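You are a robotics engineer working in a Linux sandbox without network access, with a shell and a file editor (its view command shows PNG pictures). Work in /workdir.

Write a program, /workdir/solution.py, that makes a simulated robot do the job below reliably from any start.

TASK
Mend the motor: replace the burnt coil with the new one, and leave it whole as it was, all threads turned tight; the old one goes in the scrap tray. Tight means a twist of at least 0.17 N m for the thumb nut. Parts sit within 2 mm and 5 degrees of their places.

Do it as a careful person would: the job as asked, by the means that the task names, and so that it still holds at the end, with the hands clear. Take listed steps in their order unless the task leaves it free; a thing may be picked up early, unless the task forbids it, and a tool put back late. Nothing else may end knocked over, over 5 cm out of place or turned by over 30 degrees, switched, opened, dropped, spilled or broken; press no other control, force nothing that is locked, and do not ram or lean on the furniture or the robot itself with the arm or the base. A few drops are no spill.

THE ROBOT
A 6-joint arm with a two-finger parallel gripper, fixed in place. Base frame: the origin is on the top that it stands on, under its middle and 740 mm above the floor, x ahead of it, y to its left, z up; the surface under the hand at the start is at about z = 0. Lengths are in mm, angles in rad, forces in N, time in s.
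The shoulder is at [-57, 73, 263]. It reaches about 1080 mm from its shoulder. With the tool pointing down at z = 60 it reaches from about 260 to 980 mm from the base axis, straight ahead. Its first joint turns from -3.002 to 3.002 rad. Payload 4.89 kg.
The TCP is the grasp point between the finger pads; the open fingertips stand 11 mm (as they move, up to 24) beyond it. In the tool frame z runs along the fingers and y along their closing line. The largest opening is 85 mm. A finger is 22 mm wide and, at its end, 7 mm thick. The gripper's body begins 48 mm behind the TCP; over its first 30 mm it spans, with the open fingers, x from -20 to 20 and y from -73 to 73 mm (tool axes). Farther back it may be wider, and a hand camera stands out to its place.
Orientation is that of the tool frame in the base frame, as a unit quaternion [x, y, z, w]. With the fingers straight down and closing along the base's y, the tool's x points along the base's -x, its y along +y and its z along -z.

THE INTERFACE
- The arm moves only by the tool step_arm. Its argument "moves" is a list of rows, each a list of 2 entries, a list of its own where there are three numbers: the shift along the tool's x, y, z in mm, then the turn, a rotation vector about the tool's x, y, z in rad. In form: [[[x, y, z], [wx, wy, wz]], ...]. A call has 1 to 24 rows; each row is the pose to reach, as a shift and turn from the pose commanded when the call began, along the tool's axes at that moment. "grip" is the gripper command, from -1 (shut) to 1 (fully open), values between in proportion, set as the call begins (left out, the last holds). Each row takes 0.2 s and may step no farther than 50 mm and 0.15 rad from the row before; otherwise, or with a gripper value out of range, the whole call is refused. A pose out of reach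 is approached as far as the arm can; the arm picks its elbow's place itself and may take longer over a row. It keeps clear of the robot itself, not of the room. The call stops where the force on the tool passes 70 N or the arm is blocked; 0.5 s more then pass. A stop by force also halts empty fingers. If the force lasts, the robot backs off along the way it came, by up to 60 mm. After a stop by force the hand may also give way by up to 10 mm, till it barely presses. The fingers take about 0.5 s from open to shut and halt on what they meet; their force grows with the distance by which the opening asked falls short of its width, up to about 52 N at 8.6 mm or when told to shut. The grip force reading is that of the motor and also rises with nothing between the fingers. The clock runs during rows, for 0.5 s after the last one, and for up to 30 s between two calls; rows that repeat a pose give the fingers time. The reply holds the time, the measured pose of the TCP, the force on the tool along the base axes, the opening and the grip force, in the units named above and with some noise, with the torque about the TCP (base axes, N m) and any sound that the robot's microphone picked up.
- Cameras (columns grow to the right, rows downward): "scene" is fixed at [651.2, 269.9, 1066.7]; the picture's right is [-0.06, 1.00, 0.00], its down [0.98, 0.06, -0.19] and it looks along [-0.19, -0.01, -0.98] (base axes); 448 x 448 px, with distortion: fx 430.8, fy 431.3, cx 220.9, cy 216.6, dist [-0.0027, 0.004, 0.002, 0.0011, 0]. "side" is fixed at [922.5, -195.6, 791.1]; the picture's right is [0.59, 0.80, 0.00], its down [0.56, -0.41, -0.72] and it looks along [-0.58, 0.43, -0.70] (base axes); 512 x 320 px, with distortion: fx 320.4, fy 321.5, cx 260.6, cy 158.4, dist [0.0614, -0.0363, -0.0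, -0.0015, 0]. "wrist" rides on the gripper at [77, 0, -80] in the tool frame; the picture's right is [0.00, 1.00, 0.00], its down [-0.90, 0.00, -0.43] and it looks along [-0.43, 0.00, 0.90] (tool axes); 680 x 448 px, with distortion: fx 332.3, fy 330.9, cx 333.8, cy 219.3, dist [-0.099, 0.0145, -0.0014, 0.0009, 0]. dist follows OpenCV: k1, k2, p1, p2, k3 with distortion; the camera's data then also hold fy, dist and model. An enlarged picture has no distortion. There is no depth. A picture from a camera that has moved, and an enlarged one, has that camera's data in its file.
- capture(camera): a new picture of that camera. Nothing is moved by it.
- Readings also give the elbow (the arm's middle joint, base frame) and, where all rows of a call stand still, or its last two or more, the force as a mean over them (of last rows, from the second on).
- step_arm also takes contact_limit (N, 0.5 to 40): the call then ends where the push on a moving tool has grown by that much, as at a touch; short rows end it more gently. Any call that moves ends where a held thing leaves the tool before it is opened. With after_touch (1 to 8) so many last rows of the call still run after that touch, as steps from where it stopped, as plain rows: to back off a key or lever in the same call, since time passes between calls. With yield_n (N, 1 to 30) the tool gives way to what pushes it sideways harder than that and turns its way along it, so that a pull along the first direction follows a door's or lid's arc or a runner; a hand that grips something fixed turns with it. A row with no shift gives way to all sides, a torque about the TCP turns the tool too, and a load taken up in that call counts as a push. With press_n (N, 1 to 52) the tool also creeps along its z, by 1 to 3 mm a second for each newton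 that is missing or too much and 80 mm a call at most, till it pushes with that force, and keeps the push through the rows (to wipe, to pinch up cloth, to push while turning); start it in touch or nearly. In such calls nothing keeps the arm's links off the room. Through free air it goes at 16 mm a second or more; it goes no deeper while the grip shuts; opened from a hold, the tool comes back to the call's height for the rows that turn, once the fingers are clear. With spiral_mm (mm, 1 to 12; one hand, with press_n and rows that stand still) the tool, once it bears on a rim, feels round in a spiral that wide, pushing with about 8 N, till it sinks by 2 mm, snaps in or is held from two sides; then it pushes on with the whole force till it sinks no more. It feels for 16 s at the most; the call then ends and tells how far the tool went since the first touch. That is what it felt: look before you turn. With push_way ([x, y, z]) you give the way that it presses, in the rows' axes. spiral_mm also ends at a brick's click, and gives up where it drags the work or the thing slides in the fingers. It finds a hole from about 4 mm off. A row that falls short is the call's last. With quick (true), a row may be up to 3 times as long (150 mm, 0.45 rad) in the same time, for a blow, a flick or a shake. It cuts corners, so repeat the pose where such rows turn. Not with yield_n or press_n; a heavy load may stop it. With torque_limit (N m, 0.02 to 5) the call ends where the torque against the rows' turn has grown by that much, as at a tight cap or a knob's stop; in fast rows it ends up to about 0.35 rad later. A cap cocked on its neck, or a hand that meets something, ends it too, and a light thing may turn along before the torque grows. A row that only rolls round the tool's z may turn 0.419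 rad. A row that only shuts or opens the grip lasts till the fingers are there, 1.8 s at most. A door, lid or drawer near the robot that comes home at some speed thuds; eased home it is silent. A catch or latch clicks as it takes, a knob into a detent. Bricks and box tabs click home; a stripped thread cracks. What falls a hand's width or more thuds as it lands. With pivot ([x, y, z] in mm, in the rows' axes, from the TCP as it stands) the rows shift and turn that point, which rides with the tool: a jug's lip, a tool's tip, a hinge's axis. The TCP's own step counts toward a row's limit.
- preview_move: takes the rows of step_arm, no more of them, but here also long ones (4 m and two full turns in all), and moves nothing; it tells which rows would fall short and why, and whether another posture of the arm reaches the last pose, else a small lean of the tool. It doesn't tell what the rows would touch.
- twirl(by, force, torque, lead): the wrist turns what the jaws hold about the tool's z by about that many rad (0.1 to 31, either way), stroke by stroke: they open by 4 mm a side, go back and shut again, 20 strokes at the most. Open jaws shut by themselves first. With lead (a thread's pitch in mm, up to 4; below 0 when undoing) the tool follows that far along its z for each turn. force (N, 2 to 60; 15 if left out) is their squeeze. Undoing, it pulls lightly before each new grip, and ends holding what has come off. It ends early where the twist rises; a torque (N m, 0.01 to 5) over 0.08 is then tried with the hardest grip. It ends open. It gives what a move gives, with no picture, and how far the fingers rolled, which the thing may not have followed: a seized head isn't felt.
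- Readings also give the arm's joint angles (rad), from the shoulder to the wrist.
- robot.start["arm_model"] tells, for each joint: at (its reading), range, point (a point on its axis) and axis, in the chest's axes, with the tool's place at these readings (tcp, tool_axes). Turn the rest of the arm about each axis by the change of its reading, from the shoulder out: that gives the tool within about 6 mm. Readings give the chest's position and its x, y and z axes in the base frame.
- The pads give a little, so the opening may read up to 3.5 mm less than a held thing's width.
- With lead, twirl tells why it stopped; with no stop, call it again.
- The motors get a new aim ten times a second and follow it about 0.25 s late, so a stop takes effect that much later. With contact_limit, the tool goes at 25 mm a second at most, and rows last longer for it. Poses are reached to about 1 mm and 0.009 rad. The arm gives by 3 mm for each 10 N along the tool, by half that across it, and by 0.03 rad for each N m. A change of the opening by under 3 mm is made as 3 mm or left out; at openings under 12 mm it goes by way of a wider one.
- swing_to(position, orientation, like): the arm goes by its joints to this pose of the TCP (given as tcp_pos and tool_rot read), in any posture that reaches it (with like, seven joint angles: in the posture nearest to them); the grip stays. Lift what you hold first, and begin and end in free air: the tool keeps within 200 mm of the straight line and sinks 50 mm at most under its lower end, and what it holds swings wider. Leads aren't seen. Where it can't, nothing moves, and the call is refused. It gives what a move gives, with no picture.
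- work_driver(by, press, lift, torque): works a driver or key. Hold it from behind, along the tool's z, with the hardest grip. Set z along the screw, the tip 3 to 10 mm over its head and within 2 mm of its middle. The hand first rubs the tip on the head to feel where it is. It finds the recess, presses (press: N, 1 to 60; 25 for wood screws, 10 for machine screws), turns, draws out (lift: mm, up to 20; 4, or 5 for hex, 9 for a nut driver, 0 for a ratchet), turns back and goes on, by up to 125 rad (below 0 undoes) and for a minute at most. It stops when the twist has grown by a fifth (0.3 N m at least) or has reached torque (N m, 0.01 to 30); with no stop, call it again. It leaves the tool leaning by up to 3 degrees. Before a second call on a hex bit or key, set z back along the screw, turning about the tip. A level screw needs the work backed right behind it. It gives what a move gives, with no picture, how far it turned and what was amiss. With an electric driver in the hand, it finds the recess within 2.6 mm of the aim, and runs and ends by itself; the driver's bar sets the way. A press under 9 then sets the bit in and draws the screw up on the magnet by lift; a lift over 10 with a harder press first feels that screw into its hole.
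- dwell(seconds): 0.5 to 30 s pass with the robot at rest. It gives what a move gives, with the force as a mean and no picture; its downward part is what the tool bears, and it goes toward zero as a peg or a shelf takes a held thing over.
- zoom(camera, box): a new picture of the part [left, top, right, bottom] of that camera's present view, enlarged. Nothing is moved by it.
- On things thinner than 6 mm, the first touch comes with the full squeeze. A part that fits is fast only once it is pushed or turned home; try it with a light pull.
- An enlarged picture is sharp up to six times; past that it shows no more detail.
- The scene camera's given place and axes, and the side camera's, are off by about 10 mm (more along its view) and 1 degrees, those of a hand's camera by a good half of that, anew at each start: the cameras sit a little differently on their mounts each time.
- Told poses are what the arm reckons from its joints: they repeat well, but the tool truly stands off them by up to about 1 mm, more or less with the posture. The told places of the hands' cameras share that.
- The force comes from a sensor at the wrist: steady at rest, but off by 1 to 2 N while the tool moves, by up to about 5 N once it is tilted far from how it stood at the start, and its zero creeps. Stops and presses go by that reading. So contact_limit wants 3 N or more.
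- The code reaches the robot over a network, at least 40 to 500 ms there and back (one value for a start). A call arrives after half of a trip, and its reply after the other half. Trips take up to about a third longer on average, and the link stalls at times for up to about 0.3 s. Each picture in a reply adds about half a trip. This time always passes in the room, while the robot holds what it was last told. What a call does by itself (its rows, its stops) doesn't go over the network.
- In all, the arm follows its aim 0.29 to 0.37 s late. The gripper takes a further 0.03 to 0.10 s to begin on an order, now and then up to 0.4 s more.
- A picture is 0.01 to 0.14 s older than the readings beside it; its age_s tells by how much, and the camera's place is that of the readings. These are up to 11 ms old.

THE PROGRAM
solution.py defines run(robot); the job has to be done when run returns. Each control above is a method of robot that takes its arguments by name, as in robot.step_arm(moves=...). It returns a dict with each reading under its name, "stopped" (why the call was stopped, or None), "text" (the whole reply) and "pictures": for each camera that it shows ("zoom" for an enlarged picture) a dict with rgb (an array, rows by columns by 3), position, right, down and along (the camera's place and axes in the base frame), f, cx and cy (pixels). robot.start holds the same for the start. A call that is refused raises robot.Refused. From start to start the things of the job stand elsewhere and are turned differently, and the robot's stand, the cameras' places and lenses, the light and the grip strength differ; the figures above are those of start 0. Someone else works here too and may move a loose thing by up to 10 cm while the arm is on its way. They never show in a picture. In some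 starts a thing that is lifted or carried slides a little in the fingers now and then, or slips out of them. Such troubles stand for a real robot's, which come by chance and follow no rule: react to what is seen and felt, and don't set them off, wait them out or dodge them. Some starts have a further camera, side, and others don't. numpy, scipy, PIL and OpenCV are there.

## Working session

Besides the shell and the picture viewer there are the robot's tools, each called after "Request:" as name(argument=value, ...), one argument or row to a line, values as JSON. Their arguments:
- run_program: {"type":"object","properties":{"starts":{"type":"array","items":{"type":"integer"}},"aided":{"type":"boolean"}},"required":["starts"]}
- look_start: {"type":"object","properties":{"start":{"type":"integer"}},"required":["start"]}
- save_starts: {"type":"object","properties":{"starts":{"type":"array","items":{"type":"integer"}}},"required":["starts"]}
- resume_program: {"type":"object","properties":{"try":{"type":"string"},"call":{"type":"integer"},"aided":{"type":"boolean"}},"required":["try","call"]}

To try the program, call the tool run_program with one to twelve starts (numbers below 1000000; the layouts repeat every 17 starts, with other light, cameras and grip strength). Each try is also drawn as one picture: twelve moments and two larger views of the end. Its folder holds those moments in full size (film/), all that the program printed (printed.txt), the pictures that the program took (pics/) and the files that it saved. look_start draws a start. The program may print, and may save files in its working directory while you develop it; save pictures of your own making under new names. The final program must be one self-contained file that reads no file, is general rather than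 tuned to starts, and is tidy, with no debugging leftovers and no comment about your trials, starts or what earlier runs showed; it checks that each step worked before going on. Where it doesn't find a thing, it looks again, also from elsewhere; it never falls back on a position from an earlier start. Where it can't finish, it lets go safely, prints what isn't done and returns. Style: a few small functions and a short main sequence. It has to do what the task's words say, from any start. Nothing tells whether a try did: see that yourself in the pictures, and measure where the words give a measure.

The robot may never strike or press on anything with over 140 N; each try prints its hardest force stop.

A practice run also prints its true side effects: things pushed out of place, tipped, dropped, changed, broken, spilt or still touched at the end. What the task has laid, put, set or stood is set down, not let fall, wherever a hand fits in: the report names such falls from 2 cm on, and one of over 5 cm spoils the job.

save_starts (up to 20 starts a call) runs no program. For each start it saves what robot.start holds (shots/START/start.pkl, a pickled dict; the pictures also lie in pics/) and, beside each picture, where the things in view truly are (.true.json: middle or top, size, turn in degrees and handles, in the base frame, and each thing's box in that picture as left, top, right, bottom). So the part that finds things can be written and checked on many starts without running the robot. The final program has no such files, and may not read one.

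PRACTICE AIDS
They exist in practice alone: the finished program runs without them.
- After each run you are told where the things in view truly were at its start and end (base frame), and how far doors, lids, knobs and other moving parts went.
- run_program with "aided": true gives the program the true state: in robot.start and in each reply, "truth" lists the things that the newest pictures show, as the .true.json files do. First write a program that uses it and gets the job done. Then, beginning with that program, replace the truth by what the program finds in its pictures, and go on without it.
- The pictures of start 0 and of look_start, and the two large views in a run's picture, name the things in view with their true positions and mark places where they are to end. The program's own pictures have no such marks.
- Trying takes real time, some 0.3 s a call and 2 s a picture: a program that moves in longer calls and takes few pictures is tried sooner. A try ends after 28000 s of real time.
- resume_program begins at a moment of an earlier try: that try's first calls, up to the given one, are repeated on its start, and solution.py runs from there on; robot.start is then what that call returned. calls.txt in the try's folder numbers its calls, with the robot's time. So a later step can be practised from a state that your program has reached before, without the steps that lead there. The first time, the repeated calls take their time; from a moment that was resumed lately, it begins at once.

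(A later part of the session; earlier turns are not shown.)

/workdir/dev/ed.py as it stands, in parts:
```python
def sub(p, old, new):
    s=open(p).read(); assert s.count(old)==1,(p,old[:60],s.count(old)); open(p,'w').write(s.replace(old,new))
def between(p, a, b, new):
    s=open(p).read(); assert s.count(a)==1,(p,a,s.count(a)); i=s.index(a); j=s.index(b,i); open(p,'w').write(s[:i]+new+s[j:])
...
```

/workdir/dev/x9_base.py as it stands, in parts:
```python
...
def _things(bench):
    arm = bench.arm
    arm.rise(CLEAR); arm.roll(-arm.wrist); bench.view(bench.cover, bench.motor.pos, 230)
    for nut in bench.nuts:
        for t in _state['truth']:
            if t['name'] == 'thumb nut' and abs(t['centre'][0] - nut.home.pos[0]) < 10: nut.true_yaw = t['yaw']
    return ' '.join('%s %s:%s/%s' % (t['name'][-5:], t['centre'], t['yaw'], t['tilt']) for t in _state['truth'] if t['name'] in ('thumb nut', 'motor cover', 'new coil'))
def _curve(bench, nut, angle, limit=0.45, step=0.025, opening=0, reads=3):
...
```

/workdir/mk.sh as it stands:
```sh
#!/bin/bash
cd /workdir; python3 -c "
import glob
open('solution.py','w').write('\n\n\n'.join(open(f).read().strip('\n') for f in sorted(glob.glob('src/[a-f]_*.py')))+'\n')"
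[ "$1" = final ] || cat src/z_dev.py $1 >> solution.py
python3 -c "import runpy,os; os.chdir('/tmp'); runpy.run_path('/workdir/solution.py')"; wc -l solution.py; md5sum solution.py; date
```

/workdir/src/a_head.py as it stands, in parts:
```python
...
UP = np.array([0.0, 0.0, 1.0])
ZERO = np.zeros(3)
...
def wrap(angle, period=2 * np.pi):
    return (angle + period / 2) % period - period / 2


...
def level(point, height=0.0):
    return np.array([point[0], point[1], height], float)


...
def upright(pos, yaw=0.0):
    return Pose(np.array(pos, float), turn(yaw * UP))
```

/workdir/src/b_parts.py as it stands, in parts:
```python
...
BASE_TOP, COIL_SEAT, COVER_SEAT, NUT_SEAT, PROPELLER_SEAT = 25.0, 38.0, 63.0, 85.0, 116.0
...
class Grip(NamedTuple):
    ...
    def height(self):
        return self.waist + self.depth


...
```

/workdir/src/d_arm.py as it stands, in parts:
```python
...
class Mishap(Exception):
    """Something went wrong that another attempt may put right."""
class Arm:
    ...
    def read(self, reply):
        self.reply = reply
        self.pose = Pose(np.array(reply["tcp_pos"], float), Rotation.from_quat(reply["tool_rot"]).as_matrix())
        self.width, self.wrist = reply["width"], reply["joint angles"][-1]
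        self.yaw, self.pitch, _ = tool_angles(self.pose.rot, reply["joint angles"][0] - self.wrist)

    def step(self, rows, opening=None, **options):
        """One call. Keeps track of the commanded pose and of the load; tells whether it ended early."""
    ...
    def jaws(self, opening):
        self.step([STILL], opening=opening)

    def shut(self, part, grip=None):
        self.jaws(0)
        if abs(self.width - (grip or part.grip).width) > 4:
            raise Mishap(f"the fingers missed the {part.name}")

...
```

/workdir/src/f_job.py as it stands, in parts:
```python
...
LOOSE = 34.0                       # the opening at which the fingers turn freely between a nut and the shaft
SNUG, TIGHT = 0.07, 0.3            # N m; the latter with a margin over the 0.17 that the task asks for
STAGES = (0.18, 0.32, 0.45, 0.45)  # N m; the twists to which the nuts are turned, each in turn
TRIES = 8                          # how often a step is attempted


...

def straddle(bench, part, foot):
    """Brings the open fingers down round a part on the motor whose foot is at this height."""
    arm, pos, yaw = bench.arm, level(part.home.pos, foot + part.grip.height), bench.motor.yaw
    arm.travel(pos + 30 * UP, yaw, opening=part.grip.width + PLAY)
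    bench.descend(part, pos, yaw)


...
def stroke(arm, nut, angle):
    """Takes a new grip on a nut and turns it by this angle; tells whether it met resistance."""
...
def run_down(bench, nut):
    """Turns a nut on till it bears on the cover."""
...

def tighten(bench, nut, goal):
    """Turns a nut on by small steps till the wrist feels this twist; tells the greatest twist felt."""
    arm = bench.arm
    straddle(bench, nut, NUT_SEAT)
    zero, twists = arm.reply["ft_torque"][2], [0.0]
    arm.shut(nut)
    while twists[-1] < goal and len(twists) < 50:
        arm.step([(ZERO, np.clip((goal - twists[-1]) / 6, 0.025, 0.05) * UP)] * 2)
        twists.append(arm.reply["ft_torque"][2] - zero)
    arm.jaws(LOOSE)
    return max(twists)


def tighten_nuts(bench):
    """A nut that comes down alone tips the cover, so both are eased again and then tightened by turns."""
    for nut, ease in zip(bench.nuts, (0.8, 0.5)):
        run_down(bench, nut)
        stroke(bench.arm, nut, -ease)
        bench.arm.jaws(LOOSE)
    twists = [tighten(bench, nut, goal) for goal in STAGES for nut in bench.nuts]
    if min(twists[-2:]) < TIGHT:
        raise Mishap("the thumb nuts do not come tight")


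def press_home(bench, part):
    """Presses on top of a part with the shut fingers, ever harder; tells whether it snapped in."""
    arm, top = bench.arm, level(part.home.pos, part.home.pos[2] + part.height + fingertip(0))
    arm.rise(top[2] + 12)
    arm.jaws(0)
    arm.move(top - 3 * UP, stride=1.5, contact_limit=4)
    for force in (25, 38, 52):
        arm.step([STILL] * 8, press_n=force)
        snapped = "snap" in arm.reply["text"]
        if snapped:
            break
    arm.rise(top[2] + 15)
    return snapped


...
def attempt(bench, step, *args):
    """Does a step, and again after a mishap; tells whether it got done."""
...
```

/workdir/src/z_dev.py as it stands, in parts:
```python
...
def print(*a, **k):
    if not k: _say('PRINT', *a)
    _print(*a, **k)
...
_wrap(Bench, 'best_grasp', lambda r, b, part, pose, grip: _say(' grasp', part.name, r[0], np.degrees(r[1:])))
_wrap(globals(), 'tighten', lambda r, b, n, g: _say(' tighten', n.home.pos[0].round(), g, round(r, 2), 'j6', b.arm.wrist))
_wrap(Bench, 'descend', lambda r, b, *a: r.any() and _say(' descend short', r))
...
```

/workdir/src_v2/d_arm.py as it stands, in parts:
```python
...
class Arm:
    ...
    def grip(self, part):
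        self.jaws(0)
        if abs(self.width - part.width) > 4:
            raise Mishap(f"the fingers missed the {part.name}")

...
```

Request:
run_program(
  starts=[0,1,2,3,10,12],
  aided=true,
)

```text
start 0: the program ran to its end; ended at 1237 s after 680 calls; force stops 0; side effects: none; picture: runs/051_start0/film.png
truly, at the start (base frame, mm): new coil middle [461.0, 218.0, 20.0], turned 20.0 degrees; motor cover middle [300.0, 200.0, 81.0], turned 0.0 degrees; thumb nut middle [254.0, 200.0, 93.0], turned 0.0 degrees; thumb nut middle [346.0, 200.0, 93.0], turned 0.0 degrees; fan propeller middle [299.0, 214.0, 134.0], turned 0.0 degrees; burnt coil middle [300.0, 200.0, 58.0], turned 0.0 degrees; motor scrap top [699.0, 188.0, 4.0], turned -34.0 degrees; fan motor leaflet middle [252.0, 496.0, 133.0], turned -10.0 degrees
truly, at the end (base frame, mm): motor rotor middle [300.0, 200.0, 86.0], turned -2.0 degrees; new coil middle [300.0, 200.0, 58.0], turned 0.0 degrees; motor cover middle [300.0, 200.0, 81.0], turned 0.0 degrees; thumb nut middle [254.0, 200.0, 93.0], turned -96.0 degrees; thumb nut middle [346.0, 200.0, 93.0], turned -82.0 degrees; fan propeller middle [384.0, 30.0, 18.0], turned 0.0 degrees; burnt coil middle [700.0, 188.0, 24.0], turned 0.0 degrees; motor scrap top [699.0, 188.0, 4.0], turned -34.0 degrees; rotor stand middle [490.0, 310.0, 8.0], turned 0.0 degrees; fan motor leaflet middle [252.0, 496.0, 133.0], turned -10.0 degrees; pivot block middle [160.0, -120.0, 15.0], turned -14.0 degrees
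kind aligned
pull burnt coil [0.6, 0.6, 0.2, 0.1, 0.2, 0.2, -3.5, -3.2, -2.8]
fitted  coil [300.0, 200.0, 58.0]:0.0/0 cover [300.0, 200.0, 81.0]:0.0/0 b nut [254.0, 200.0, 93.0]:174.0/0 b nut [346.0, 200.0, 93.0]:125.0/0
run down 0.0/0 b nut [254.0, 200.0, 93.0]:-84.0/0 b nut [346.0, 200.0, 93.0]:125.0/0
run down 0.0/0 b nut [254.0, 200.0, 93.0]:-56.0/0 b nut [346.0, 200.0, 93.0]:-91.0/0
CURVE 254.0 1.1 gf 52.1 peak 0.19 3 1 0 10 12 11 14 
        coil [300.0, 200.0, 58.0]:0.0/0 cover [300.0, 200.0, 81.0]:0.0/0 b nut [254.0, 200.0, 93.0]:-72.0/0 b nut [346.0, 200.0, 93.0]:-63.0/0
CURVE 346.0 1.1 gf 51.7 peak 0.18 -4 2 10 2 -9 -6 -6 -3 -6 1 2 6 2 8 16 
        coil [300.0, 200.0, 58.0]:0.0/0 cover [300.0, 200.0, 81.0]:0.0/0 b nut [254.0, 200.0, 93.0]:-72.0/0 b nut [346.0, 200.0, 93.0]:-102.0/0
CURVE 254.0 0.8 gf 52.5 peak 0.45 -2 27 22 40 31 25 25 31 36 30' 26' 26' 24' 19' 14' 13' 6' 
        coil [300.0, 200.0, 58.0]:0.0/0 cover [300.0, 200.0, 81.0]:0.0/0 b nut [254.0, 200.0, 93.0]:-96.0/0 b nut [346.0, 200.0, 93.0]:-102.0/0
CURVE 346.0 0.8 gf 51.5 peak 0.52 -7 4 15 2 14 11 20 20 31 31 46 
        coil [300.0, 200.0, 58.0]:0.0/0 cover [300.0, 200.0, 81.0]:0.0/0 b nut [254.0, 200.0, 93.0]:-96.0/0 b nut [346.0, 200.0, 93.0]:-127.0/0
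CURVE 346.0 -0.8 gf 52.1 peak 0.44 -4 -30 -28 -17 -25 -6 -26 -21 -11 -0 8 1 -14 -6 -14 -1 -6 
        coil [300.0, 200.0, 58.0]:0.0/0 cover [300.0, 200.0, 81.0]:0.0/0 b nut [254.0, 200.0, 93.0]:-96.0/0 b nut [346.0, 200.0, 93.0]:-82.0/0
The motor is mended.

start 1: the program ran to its end; ended at 1380 s after 758 calls; force stops 1, the hardest at 92 N; side effects: none; picture: runs/051_start1/film.png
truly, at the start (base frame, mm): new coil middle [619.0, 125.0, 20.0], turned -139.0 degrees; motor cover middle [400.0, 200.0, 81.0], turned 0.0 degrees; thumb nut middle [354.0, 200.0, 93.0], turned 0.0 degrees; thumb nut middle [446.0, 200.0, 93.0], turned 0.0 degrees; fan propeller middle [399.0, 214.0, 134.0], turned 0.0 degrees; burnt coil middle [400.0, 200.0, 58.0], turned 0.0 degrees; motor scrap top [782.0, 161.0, 4.0], turned 13.0 degrees; pivot block middle [260.0, -120.0, 15.0], turned -14.0 degrees
truly, at the end (base frame, mm): motor rotor middle [400.0, 200.0, 86.0], turned 0.0 degrees; new coil middle [400.0, 200.0, 58.0], turned -135.0 degrees; motor cover middle [400.0, 200.0, 81.0], turned 0.0 degrees; thumb nut middle [354.0, 200.0, 93.0], turned -99.0 degrees; thumb nut middle [446.0, 200.0, 93.0], turned -86.0 degrees; fan propeller middle [419.0, 29.0, 18.0], turned 0.0 degrees; burnt coil middle [782.0, 160.0, 24.0], turned -7.0 degrees; motor scrap top [782.0, 161.0, 4.0], turned 13.0 degrees; rotor stand middle [590.0, 310.0, 8.0], turned 0.0 degrees; fan motor leaflet middle [473.0, 495.0, 133.0], turned 0.0 degrees; pivot block middle [260.0, -120.0, 15.0], turned -14.0 degrees; scrap tray middle [782.0, 161.0, 13.0], turned 13.0 degrees
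kind pressed
pull burnt coil [0.8, 0.3, -0.1, 0.2, -0.1, 0.0, 0.0, -2.9, -3.0]
Trouble: the burnt coil slipped out of the fingers.
pressed 92.5 [400.8 200.   90.5] []
pull new coil [1.1, 0.9, 0.9, -1.8, -1.9, -1.8, -2.0, -1.9, -2.4]
Trouble: the thumb nut is not where it was.
fitted  coil [400.0, 200.0, 58.0]:-135.0/0 cover [400.0, 200.0, 81.0]:0.0/0 b nut [354.0, 200.0, 93.0]:170.0/0 b nut [446.0, 200.0, 93.0]:123.0/0
run down 0.0/0 b nut [354.0, 200.0, 93.0]:-95.0/0 b nut [446.0, 200.0, 93.0]:123.0/0
run down 0.0/0 b nut [354.0, 200.0, 93.0]:-67.0/0 b nut [446.0, 200.0, 93.0]:-78.0/0
CURVE 354.0 1.1 gf 50.3 peak 0.16 6 -7 -8 0 12 
        coil [400.0, 200.0, 58.0]:-135.0/0 cover [400.0, 200.0, 81.0]:0.0/0 b nut [354.0, 200.0, 93.0]:-78.0/0 b nut [446.0, 200.0, 93.0]:-49.0/0
CURVE 446.0 1.1 gf 50.5 peak 0.13 7 -1 -8 -8 -0 -9 -6 -5 4 1 -7 5 8 6 -7 7 9 12 
        coil [400.0, 200.0, 58.0]:-135.0/0 cover [400.0, 200.0, 81.0]:0.0/0 b nut [354.0, 200.0, 93.0]:-77.0/0 b nut [446.0, 200.0, 93.0]:-97.0/0
CURVE 354.0 0.8 gf 49.7 peak 0.44 -1 16 27 37 31 34 31 33 35 33' 24' 25' 20' 15' 14' 14' 6' 
        coil [400.0, 200.0, 58.0]:-135.0/0 cover [400.0, 200.0, 81.0]:0.0/0 b nut [354.0, 200.0, 93.0]:-99.0/0 b nut [446.0, 200.0, 93.0]:-97.0/0
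CURVE 446.0 0.8 gf 49.7 peak 0.50 -7 14 1 7 13 33 9 25 38 16 20 22 27 42 
        coil [400.0, 200.0, 58.0]:-135.0/0 cover [400.0, 200.0, 81.0]:-1.0/0 b nut [354.0, 200.0, 93.0]:-99.0/0 b nut [446.0, 200.0, 93.0]:-131.0/0
CURVE 446.0 -0.8 gf 49.9 peak 0.36 11 -22 -15 -9 -13 -7 3 -16 -20 -13 -7 -18 0 -8 -4 1 -6 
        coil [400.0, 200.0, 58.0]:-135.0/0 cover [400.0, 200.0, 81.0]:0.0/0 b nut [354.0, 200.0, 93.0]:-99.0/0 b nut [446.0, 200.0, 93.0]:-86.0/0
The motor is mended.

start 2: the program ran to its end; ended at 1100 s after 713 calls; force stops 0; side effects: none; picture: runs/051_start2/film.png
truly, at the start (base frame, mm): new coil middle [558.0, 229.0, 20.0], turned 166.0 degrees; motor cover middle [400.0, 200.0, 81.0], turned 0.0 degrees; thumb nut middle [354.0, 200.0, 93.0], turned 0.0 degrees; thumb nut middle [446.0, 200.0, 93.0], turned 0.0 degrees; fan propeller middle [399.0, 214.0, 134.0], turned 0.0 degrees; burnt coil middle [400.0, 200.0, 58.0], turned 0.0 degrees; motor scrap top [695.0, 152.0, 4.0], turned 11.0 degrees; rotor stand middle [590.0, 310.0, 8.0], turned 0.0 degrees
truly, at the end (base frame, mm): motor rotor middle [400.0, 200.0, 86.0], turned 0.0 degrees; new coil middle [558.0, 229.0, 20.0], turned 166.0 degrees; motor cover middle [400.0, 200.0, 81.0], turned 0.0 degrees; thumb nut middle [354.0, 200.0, 93.0], turned -101.0 degrees; thumb nut middle [446.0, 200.0, 93.0], turned 11.0 degrees; fan propeller middle [354.0, 61.0, 18.0], turned 0.0 degrees; burnt coil middle [400.0, 200.0, 58.0], turned 15.0 degrees; motor scrap top [695.0, 152.0, 4.0], turned 11.0 degrees; rotor stand middle [590.0, 310.0, 8.0], turned 0.0 degrees; fan motor leaflet middle [333.0, 497.0, 133.0], turned 14.0 degrees; scrap tray middle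 [695.0, 152.0, 13.0], turned 11.0 degrees; pivot block middle [260.0, -120.0, 15.0], turned -14.0 degrees
kind oldback
pull burnt coil [0.8, 0.9, 0.9, 0.1, 0.5, -2.6, -2.3, -2.5, -2.8]
fitted  coil [558.0, 229.0, 20.0]:166.0/0 cover [401.0, 200.0, 81.0]:0.0/0 b nut [354.0, 200.0, 93.0]:170.0/0 b nut [446.0, 200.0, 93.0]:-147.0/0
run down .0/0 b nut [354.0, 200.0, 93.0]:-60.0/0 b nut [446.0, 200.0, 93.0]:-147.0/0
run down :0.0/0 b nut [354.0, 200.0, 93.0]:-37.0/0 b nut [446.0, 200.0, 93.0]:13.0/0
CURVE 355.0 1.1 gf 56.9 peak 0.16 1 1 5 0 0 2 -2 4 -2 4 10 -2 11 -5 4 14 
        coil [558.0, 229.0, 20.0]:166.0/0 cover [400.0, 200.0, 81.0]:0.0/0 b nut [354.0, 200.0, 93.0]:-79.0/0 b nut [446.0, 200.0, 93.0]:42.0/0
CURVE 447.0 1.1 gf 56.6 peak 0.22 1 -8 -4 -6 0 -3 -3 -1 -1 -2 6 -6 5 4 20 
        coil [558.0, 229.0, 20.0]:166.0/0 cover [400.0, 200.0, 81.0]:0.0/0 b nut [354.0, 200.0, 93.0]:-79.0/0 b nut [446.0, 200.0, 93.0]:3.0/0
CURVE 355.0 0.8 gf 56.5 peak 0.50 7 19 27 32 30 31 37 41 37 36' 36' 30' 22' 19' 19' 16' 6' 
        coil [558.0, 229.0, 20.0]:166.0/0 cover [400.0, 200.0, 81.0]:0.0/0 b nut [354.0, 200.0, 93.0]:-102.0/0 b nut [446.0, 200.0, 93.0]:3.0/0
CURVE 447.0 0.8 gf 56.5 peak 0.47 -4 7 12 14 16 27 21 26 28 27 25 33 37 36 35 33' 31' 
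        coil [558.0, 229.0, 20.0]:166.0/0 cover [400.0, 200.0, 81.0]:-1.0/0 b nut [354.0, 200.0, 93.0]:-101.0/0 b nut [446.0, 200.0, 93.0]:-34.0/0
CURVE 447.0 -0.8 gf 56.2 peak 0.51 1 -30 -32 -15 -33 -26 -28 -5 -22 -20 -12 -10 -5 -25 -11 6 -14 
        coil [558.0, 229.0, 20.0]:166.0/0 cover [400.0, 200.0, 81.0]:0.0/0 b nut [354.0, 200.0, 93.0]:-101.0/0 b nut [446.0, 200.0, 93.0]:11.0/0
The motor is mended.

start 3: the program ran to its end; ended at 1108 s after 627 calls; force stops 0; side effects: none; picture: runs/051_start3/film.png
truly, at the start (base frame, mm): new coil middle [528.0, 122.0, 20.0], turned -177.0 degrees; motor cover middle [350.0, 200.0, 81.0], turned 0.0 degrees; thumb nut middle [304.0, 200.0, 93.0], turned 0.0 degrees; thumb nut middle [396.0, 200.0, 93.0], turned 0.0 degrees; fan propeller middle [349.0, 214.0, 134.0], turned 0.0 degrees; burnt coil middle [350.0, 200.0, 58.0], turned 0.0 degrees; motor scrap top [701.0, 248.0, 4.0], turned -13.0 degrees; fan motor leaflet middle [350.0, 522.0, 133.0], turned -8.0 degrees; rotor stand middle [540.0, 310.0, 8.0], turned 0.0 degrees
truly, at the end (base frame, mm): motor rotor middle [350.0, 200.0, 86.0], turned 0.0 degrees; new coil middle [350.0, 201.0, 58.0], turned -173.0 degrees; motor cover middle [350.0, 200.0, 81.0], turned 0.0 degrees; thumb nut middle [304.0, 200.0, 93.0], turned -117.0 degrees; thumb nut middle [396.0, 200.0, 93.0], turned -89.0 degrees; fan propeller middle [383.0, 29.0, 18.0], turned 0.0 degrees; burnt coil middle [701.0, 250.0, 24.0], turned 0.0 degrees; motor scrap top [701.0, 248.0, 4.0], turned -13.0 degrees; rotor stand middle [540.0, 310.0, 8.0], turned 0.0 degrees; fan motor leaflet middle [350.0, 522.0, 133.0], turned -8.0 degrees; pivot block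 middle [210.0, -120.0, 15.0], turned -14.0 degrees; scrap tray middle [701.0, 248.0, 13.0], turned -13.0 degrees
kind twirl
pull burnt coil [0.6, 0.7, 0.3, 0.2, 0.1, 0.4, -0.1, -3.2, -3.1]
fitted  coil [350.0, 201.0, 58.0]:-173.0/0 cover [350.0, 200.0, 81.0]:0.0/0 b nut [304.0, 200.0, 93.0]:172.0/0 b nut [396.0, 200.0, 93.0]:124.0/0
twirl the twist at the wrist rose to the torque asked for 4.835  coil [350.0, 201.0, 58.0]:-173.0/0 cover [350.0, 200.0, 81.0]:0.0/0 b nut [304.0, 200.0, 93.0]:-116.0/0 b nut [396.0, 200.0, 93.0]:124.0/0
twirl the twist at the wrist rose to the torque asked for 3.264  coil [350.0, 201.0, 58.0]:-173.0/0 cover [350.0, 200.0, 81.0]:0.0/0 b nut [304.0, 200.0, 93.0]:-116.0/0 b nut [396.0, 200.0, 93.0]:-66.0/0
twirl the twist at the wrist rose to the torque asked for 0.0  coil [350.0, 201.0, 58.0]:-173.0/0 cover [350.0, 200.0, 81.0]:0.0/0 b nut [304.0, 200.0, 93.0]:-116.0/0 b nut [396.0, 200.0, 93.0]:-66.0/0
twirl the twist at the wrist rose to the torque asked for 0.838  coil [350.0, 201.0, 58.0]:-173.0/0 cover [350.0, 200.0, 81.0]:0.0/0 b nut [304.0, 200.0, 93.0]:-116.0/0 b nut [396.0, 200.0, 93.0]:-107.0/0
CURVE 304.0 0.8 gf 48.6 peak 0.46 -0 8 25' 40' 39' 20' 26' 17' 10' -9' -7' -4' -8' -17' -35' -43' -4 
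        coil [350.0, 201.0, 58.0]:-173.0/0 cover [350.0, 200.0, 81.0]:0.0/0 b nut [304.0, 200.0, 93.0]:-117.0/0 b nut [396.0, 200.0, 93.0]:-107.0/0
CURVE 396.0 0.8 gf 48.8 peak 0.43 11 13 33 27 19 34 28 27' 35' 32' 21' 24' 28' 11' 22' 20' 23' 
        coil [350.0, 201.0, 58.0]:-173.0/0 cover [350.0, 200.0, 81.0]:0.0/0 b nut [304.0, 200.0, 93.0]:-117.0/0 b nut [396.0, 200.0, 93.0]:-133.0/0
CURVE 396.0 -0.8 gf 49.1 peak 0.46 -1 -7 -18 -29' -24 -30 -22 -24 -25 -2 -4 -8 -10 -13 -3 -18 -17 
        coil [350.0, 201.0, 58.0]:-173.0/0 cover [350.0, 200.0, 81.0]:0.0/0 b nut [304.0, 200.0, 93.0]:-117.0/0 b nut [396.0, 200.0, 93.0]:-89.0/0
The motor is mended.

start 10: the program ran to its end; ended at 1177 s after 720 calls; force stops 0; side effects: none; picture: runs/051_start10/film.png
truly, at the start (base frame, mm): new coil middle [682.0, 119.0, 20.0], turned -68.0 degrees; motor cover middle [500.0, 150.0, 81.0], turned 0.0 degrees; thumb nut middle [454.0, 150.0, 93.0], turned 0.0 degrees; thumb nut middle [546.0, 150.0, 93.0], turned 0.0 degrees; fan propeller middle [499.0, 164.0, 134.0], turned 0.0 degrees; burnt coil middle [500.0, 150.0, 58.0], turned 0.0 degrees; motor scrap top [883.0, 229.0, 4.0], turned -18.0 degrees; fan motor leaflet middle [499.0, 453.0, 133.0], turned 8.0 degrees
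truly, at the end (base frame, mm): motor rotor middle [500.0, 150.0, 86.0], turned 0.0 degrees; new coil middle [500.0, 149.0, 58.0], turned -68.0 degrees; motor cover middle [500.0, 150.0, 81.0], turned 0.0 degrees; thumb nut middle [454.0, 150.0, 93.0], turned 174.0 degrees; thumb nut middle [546.0, 150.0, 93.0], turned -99.0 degrees; fan propeller middle [529.0, -21.0, 18.0], turned 0.0 degrees; burnt coil middle [883.0, 228.0, 24.0], turned 0.0 degrees; motor scrap top [883.0, 229.0, 4.0], turned -18.0 degrees; rotor stand middle [690.0, 260.0, 8.0], turned 0.0 degrees; fan motor leaflet middle [499.0, 453.0, 133.0], turned 8.0 degrees; pivot block middle [360.0, -170.0, 15.0], turned -14.0 degrees; scrap tray middle [883.0, 229.0, 13.0], turned -18.0 degrees
kind asis
pull burnt coil [3.8, -0.1, 0.1, -3.2, -3.3, -3.0, -3.7, -3.7, -3.9]
Trouble: the cover slipped out of the fingers.
fitted  coil [500.0, 149.0, 58.0]:-68.0/0 cover [500.0, 150.0, 81.0]:0.0/0 b nut [454.0, 150.0, 93.0]:70.0/0 b nut [546.0, 150.0, 93.0]:116.0/0
run down .0/0 b nut [454.0, 150.0, 93.0]:-176.0/0 b nut [546.0, 150.0, 93.0]:116.0/0
run down .0/0 b nut [454.0, 150.0, 93.0]:-147.0/0 b nut [546.0, 150.0, 93.0]:-86.0/0
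CURVE 454.0 1.1 gf 58.4 peak 0.18 7 -6 10 -6 8 -4 15 
        coil [500.0, 149.0, 58.0]:-68.0/0 cover [500.0, 150.0, 81.0]:0.0/0 b nut [454.0, 150.0, 93.0]:-164.0/0 b nut [546.0, 150.0, 93.0]:-57.0/0
CURVE 546.0 1.1 gf 58.7 peak 0.19 2 -0 -7 5 -6 2 -2 -10 -2 9 -6 -4 -2 6 10 4 12 12 12 
        coil [500.0, 149.0, 58.0]:-68.0/0 cover [500.0, 150.0, 81.0]:0.0/0 b nut [454.0, 150.0, 93.0]:-164.0/0 b nut [546.0, 150.0, 93.0]:-107.0/0
CURVE 454.0 0.8 gf 58.5 peak 0.50 7 9 17 27 20 19 34 33 33 43 
        coil [500.0, 149.0, 58.0]:-68.0/0 cover [500.0, 150.0, 81.0]:0.0/0 b nut [454.0, 150.0, 93.0]:174.0/0 b nut [546.0, 150.0, 93.0]:-107.0/0
CURVE 546.0 0.8 gf 58.2 peak 0.46 -2 2 19 15 10 18 25 32 31 37 26 29 36 39 35' 29' 24' 
        coil [500.0, 149.0, 58.0]:-68.0/0 cover [500.0, 150.0, 81.0]:0.0/0 b nut [454.0, 150.0, 93.0]:174.0/0 b nut [546.0, 150.0, 93.0]:-143.0/0
CURVE 546.0 -0.8 gf 58.3 peak 0.43 1 -23 -29 -28 -27 -36 -24 -20 -27 -23 -20 -20 -19 -12 -14 -17 -12 
        coil [500.0, 149.0, 58.0]:-68.0/0 cover [500.0, 150.0, 81.0]:0.0/0 b nut [454.0, 150.0, 93.0]:174.0/0 b nut [546.0, 150.0, 93.0]:-99.0/0
The motor is mended.

start 12: the program ran to its end; ended at 1224 s after 702 calls; force stops 0; side effects: none; picture: runs/051_start12/film.png
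truly, at the start (base frame, mm): new coil middle [625.0, 271.0, 20.0], turned 59.0 degrees; motor cover middle [450.0, 250.0, 81.0], turned 0.0 degrees; thumb nut middle [404.0, 250.0, 93.0], turned 0.0 degrees; thumb nut middle [496.0, 250.0, 93.0], turned 0.0 degrees; fan propeller middle [449.0, 264.0, 134.0], turned 0.0 degrees; burnt coil middle [450.0, 250.0, 58.0], turned 0.0 degrees; motor scrap top [833.0, 241.0, 4.0], turned 37.0 degrees
truly, at the end (base frame, mm): motor rotor middle [450.0, 250.0, 86.0], turned -1.0 degrees; new coil middle [625.0, 271.0, 20.0], turned 59.0 degrees; motor cover middle [450.0, 250.0, 80.0], turned 1.0 degrees; thumb nut middle [404.0, 250.0, 93.0], turned 115.0 degrees; thumb nut middle [496.0, 250.0, 93.0], turned -101.0 degrees; fan propeller middle [468.0, 79.0, 18.0], turned 0.0 degrees; burnt coil middle [450.0, 250.0, 58.0], turned 0.0 degrees; motor scrap top [833.0, 241.0, 4.0], turned 37.0 degrees; rotor stand middle [640.0, 360.0, 8.0], turned 0.0 degrees; fan motor leaflet middle [564.0, 566.0, 133.0], turned 6.0 degrees; pivot block middle [310.0, -70.0, 15.0], turned -14.0 degrees; scrap tray middle [833.0, 241.0, 13.0], turned 37.0 degrees
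kind oldlift
pull burnt coil [0.5, 0.2, 0.0, 0.0, -0.2, -0.2, -0.3, -3.3, -3.3]
fitted  coil [625.0, 271.0, 20.0]:59.0/0 cover [450.0, 250.0, 81.0]:0.0/0 b nut [404.0, 250.0, 93.0]:120.0/0 b nut [496.0, 250.0, 93.0]:125.0/0
run down 1.0/0 b nut [404.0, 250.0, 93.0]:175.0/0 b nut [496.0, 250.0, 93.0]:125.0/0
run down .0/0 b nut [404.0, 250.0, 93.0]:-156.0/0 b nut [496.0, 250.0, 93.0]:-69.0/0
CURVE 405.0 1.1 gf 44.9 peak 0.15 -1 -1 4 0 2 6 6 2 8 -1 -1 0 6 10 10 7 8 13 
        coil [625.0, 271.0, 20.0]:59.0/0 cover [450.0, 249.0, 81.0]:0.0/0 b nut [404.0, 250.0, 93.0]:156.0/0 b nut [496.0, 250.0, 93.0]:-40.0/0
CURVE 497.0 1.1 gf 44.7 peak 0.12 -2 1 5 2 4 2 -1 -1 2 -1 1 -2 2 7 5 5 4 7 3 6 2 10 3 
        coil [625.0, 271.0, 20.0]:59.0/0 cover [450.0, 249.0, 80.0]:0.0/0 b nut [404.0, 250.0, 93.0]:156.0/0 b nut [496.0, 250.0, 93.0]:-102.0/0
CURVE 405.0 0.8 gf 45.1 peak 0.36 -7 13 13 12 17 21 18 18 18 21 22 21 23 28 26 28 26 
        coil [625.0, 271.0, 20.0]:59.0/0 cover [450.0, 249.0, 80.0]:0.0/0 b nut [404.0, 250.0, 93.0]:114.0/0 b nut [496.0, 250.0, 93.0]:-102.0/0
CURVE 497.0 0.8 gf 44.2 peak 0.30 -6 4 -2 5 7 12 7 17 19 11 18 15 21 19 21 20 21 
        coil [625.0, 271.0, 20.0]:59.0/0 cover [450.0, 249.0, 80.0]:0.0/0 b nut [404.0, 250.0, 93.0]:114.0/0 b nut [496.0, 250.0, 93.0]:-146.0/0
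CURVE 497.0 -0.8 gf 44.6 peak 0.16 -1 -4 -4 -2 -9 -11 -8 -9 -5 -10 6 -3 -1 -2 -0 -7 -7 
        coil [625.0, 271.0, 20.0]:59.0/0 cover [450.0, 250.0, 80.0]:1.0/0 b nut [404.0, 250.0, 93.0]:115.0/0 b nut [496.0, 250.0, 93.0]:-101.0/0
The motor is mended.
```

```bash
cd /workdir && cp -r src src_v3 && cat dev/ed.py && python3 - <<'E'
exec(open('/workdir/dev/ed.py').read())
sub(J,'''SNUG, TIGHT = 0.07, 0.3            # N m; the latter with a margin over the 0.17 that the task asks for
STAGES = (0.18, 0.32, 0.45, 0.45)  # N m; the twists to which the nuts are turned, each in turn
TRIES = 8                          # how often a step is attempted
''','''FACET = np.pi / 4                  # the turn from one flat of a nut to the next
SNUG, TIGHT, FIRM = 0.07, 0.2, 0.42   # N m: a nut bears; it is tight, with a margin; it is turned no further
TRIES = 8                          # how often a step is attempted
''')
sub(J,'''def straddle(bench, part, foot):
    """Brings the open fingers down round a part on the motor whose foot is at this height."""
    arm, pos, yaw = bench.arm, level(part.home.pos, foot + part.grip.height), bench.motor.yaw
''','''def straddle(bench, part, foot, skew=0.0):
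    """Brings the open fingers down round a part on the motor whose foot is at this height."""
    arm, pos, yaw = bench.arm, level(part.home.pos, foot + part.grip.height), bench.motor.yaw + skew
''')
between(J,'def tighten(bench, nut, goal):','def press_home','''def tighten(bench, nut, goal):
    """Turns a nut on by small steps till the wrist feels this twist, or the fingers begin to ride off its flats.
    Single readings flutter, so the twist is a mean. Tells that twist, and how far the nut turned."""
    arm = bench.arm
    straddle(bench, nut, NUT_SEAT, wrap(nut.pose.yaw - bench.motor.yaw, FACET))
    zero, first, readings = arm.reply["ft_torque"][2], arm.yaw, []
    arm.shut(nut)
    narrowest, flats = arm.width, arm.yaw
    for count in range(80):
        arm.step([(ZERO, 0.025 * UP)] * 2)
        readings.append(arm.reply["ft_torque"][2] - zero)
        twist = np.mean(readings[-8:])
        if arm.width < narrowest + 0.2:
            narrowest, flats = min(narrowest, arm.width), arm.yaw
        if count > 3 and twist > (TIGHT if arm.width > narrowest + 0.6 else goal):
            break
    arm.jaws(LOOSE)
    nut.pose = upright(nut.home.pos, flats)
    return twist, first - flats


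def tighten_nuts(bench):
    """A nut that comes down alone tips the cover, so both are eased again and then tightened by turns.
    Each takes some of the other's load, so that goes on till neither gives any more."""
    for nut, ease in zip(bench.nuts, (0.8, 0.5)):
        run_down(bench, nut)
        stroke(bench.arm, nut, -ease)
        bench.arm.jaws(LOOSE)
    for goal in (2 * SNUG, TIGHT, *[FIRM] * 8):
        twists, turns = zip(*[tighten(bench, nut, goal) for nut in bench.nuts])
        if goal == FIRM and min(twists) > TIGHT and max(turns) < 0.15:
            return
    if min(twists) < TIGHT:
        raise Mishap("the thumb nuts do not come tight")


''')
sub(Z,"round(r, 2), 'j6', b.arm.wrist","np.round(r, 2), 'j6', b.arm.wrist")
E
sed -n 1,8p src/f_job.py; grep -n "def wrap" -A4 src/a_head.py
cat dev/x9_base.py > dev/x12.py; cat >> dev/x12.py <<'E'
_tighten = tighten
_rounds = []
def tighten(bench, nut, goal):
    r = _tighten(bench, nut, goal); _rounds.append('%.2f/%.2f' % r); return r
def _experiment(bench):
    print('rounds', ' '.join(_rounds))
    bench.arm.robot.dwell(seconds=30)
    attempt(bench, remove, bench.propeller)
    _things(bench)
    nuts = bench.nuts if int(bench.arm.robot.start['pictures']['wrist']['rgb'].sum()) % 3 else bench.nuts[::-1]
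    for nut in nuts: _curve(bench, nut, -0.2, limit=9, step=0.04, reads=8)
_plan = plan
def plan(bench): return _plan(bench) + [('x', _experiment)]
E
sed -i "s/'\\\\n      ', _things(bench))/'|', _things(bench)[-110:])/" dev/x12.py; grep -n "CURVE" dev/x12.py; ./mk.sh dev/x12.py
```

```text
def sub(p, old, new):
    s=open(p).read(); assert s.count(old)==1,(p,old[:60],s.count(old)); open(p,'w').write(s.replace(old,new))
def between(p, a, b, new):
    s=open(p).read(); assert s.count(a)==1,(p,a,s.count(a)); i=s.index(a); j=s.index(b,i); open(p,'w').write(s[:i]+new+s[j:])
G,P,V,A,H,J,Z=['/workdir/src/'+n+'.py' for n in ('a_head','b_parts','c_vision','d_arm','e_hands','f_job','z_dev')]
# ---------------------------------------------------------------- the job

LOOSE = 34.0                       # the opening at which the fingers turn freely between a nut and the shaft
FACET = np.pi / 4                  # the turn from one flat of a nut to the next
SNUG, TIGHT, FIRM = 0.07, 0.2, 0.42   # N m: a nut bears; it is tight, with a margin; it is turned no further
TRIES = 8                          # how often a step is attempted


31:def wrap(angle, period=2 * np.pi):
32-    return (angle + period / 2) % period - period / 2
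33-
34-
35-def heading(angle):
27:    print('CURVE', nut.home.pos[0].round(), angle, 'gf', gf, 'peak %.2f' % peak, ' '.join(out), '|', _things(bench)[-110:])
1363 solution.py
578ae9d9c6704459fc093c1cc12b9cde  solution.py
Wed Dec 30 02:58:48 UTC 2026
```

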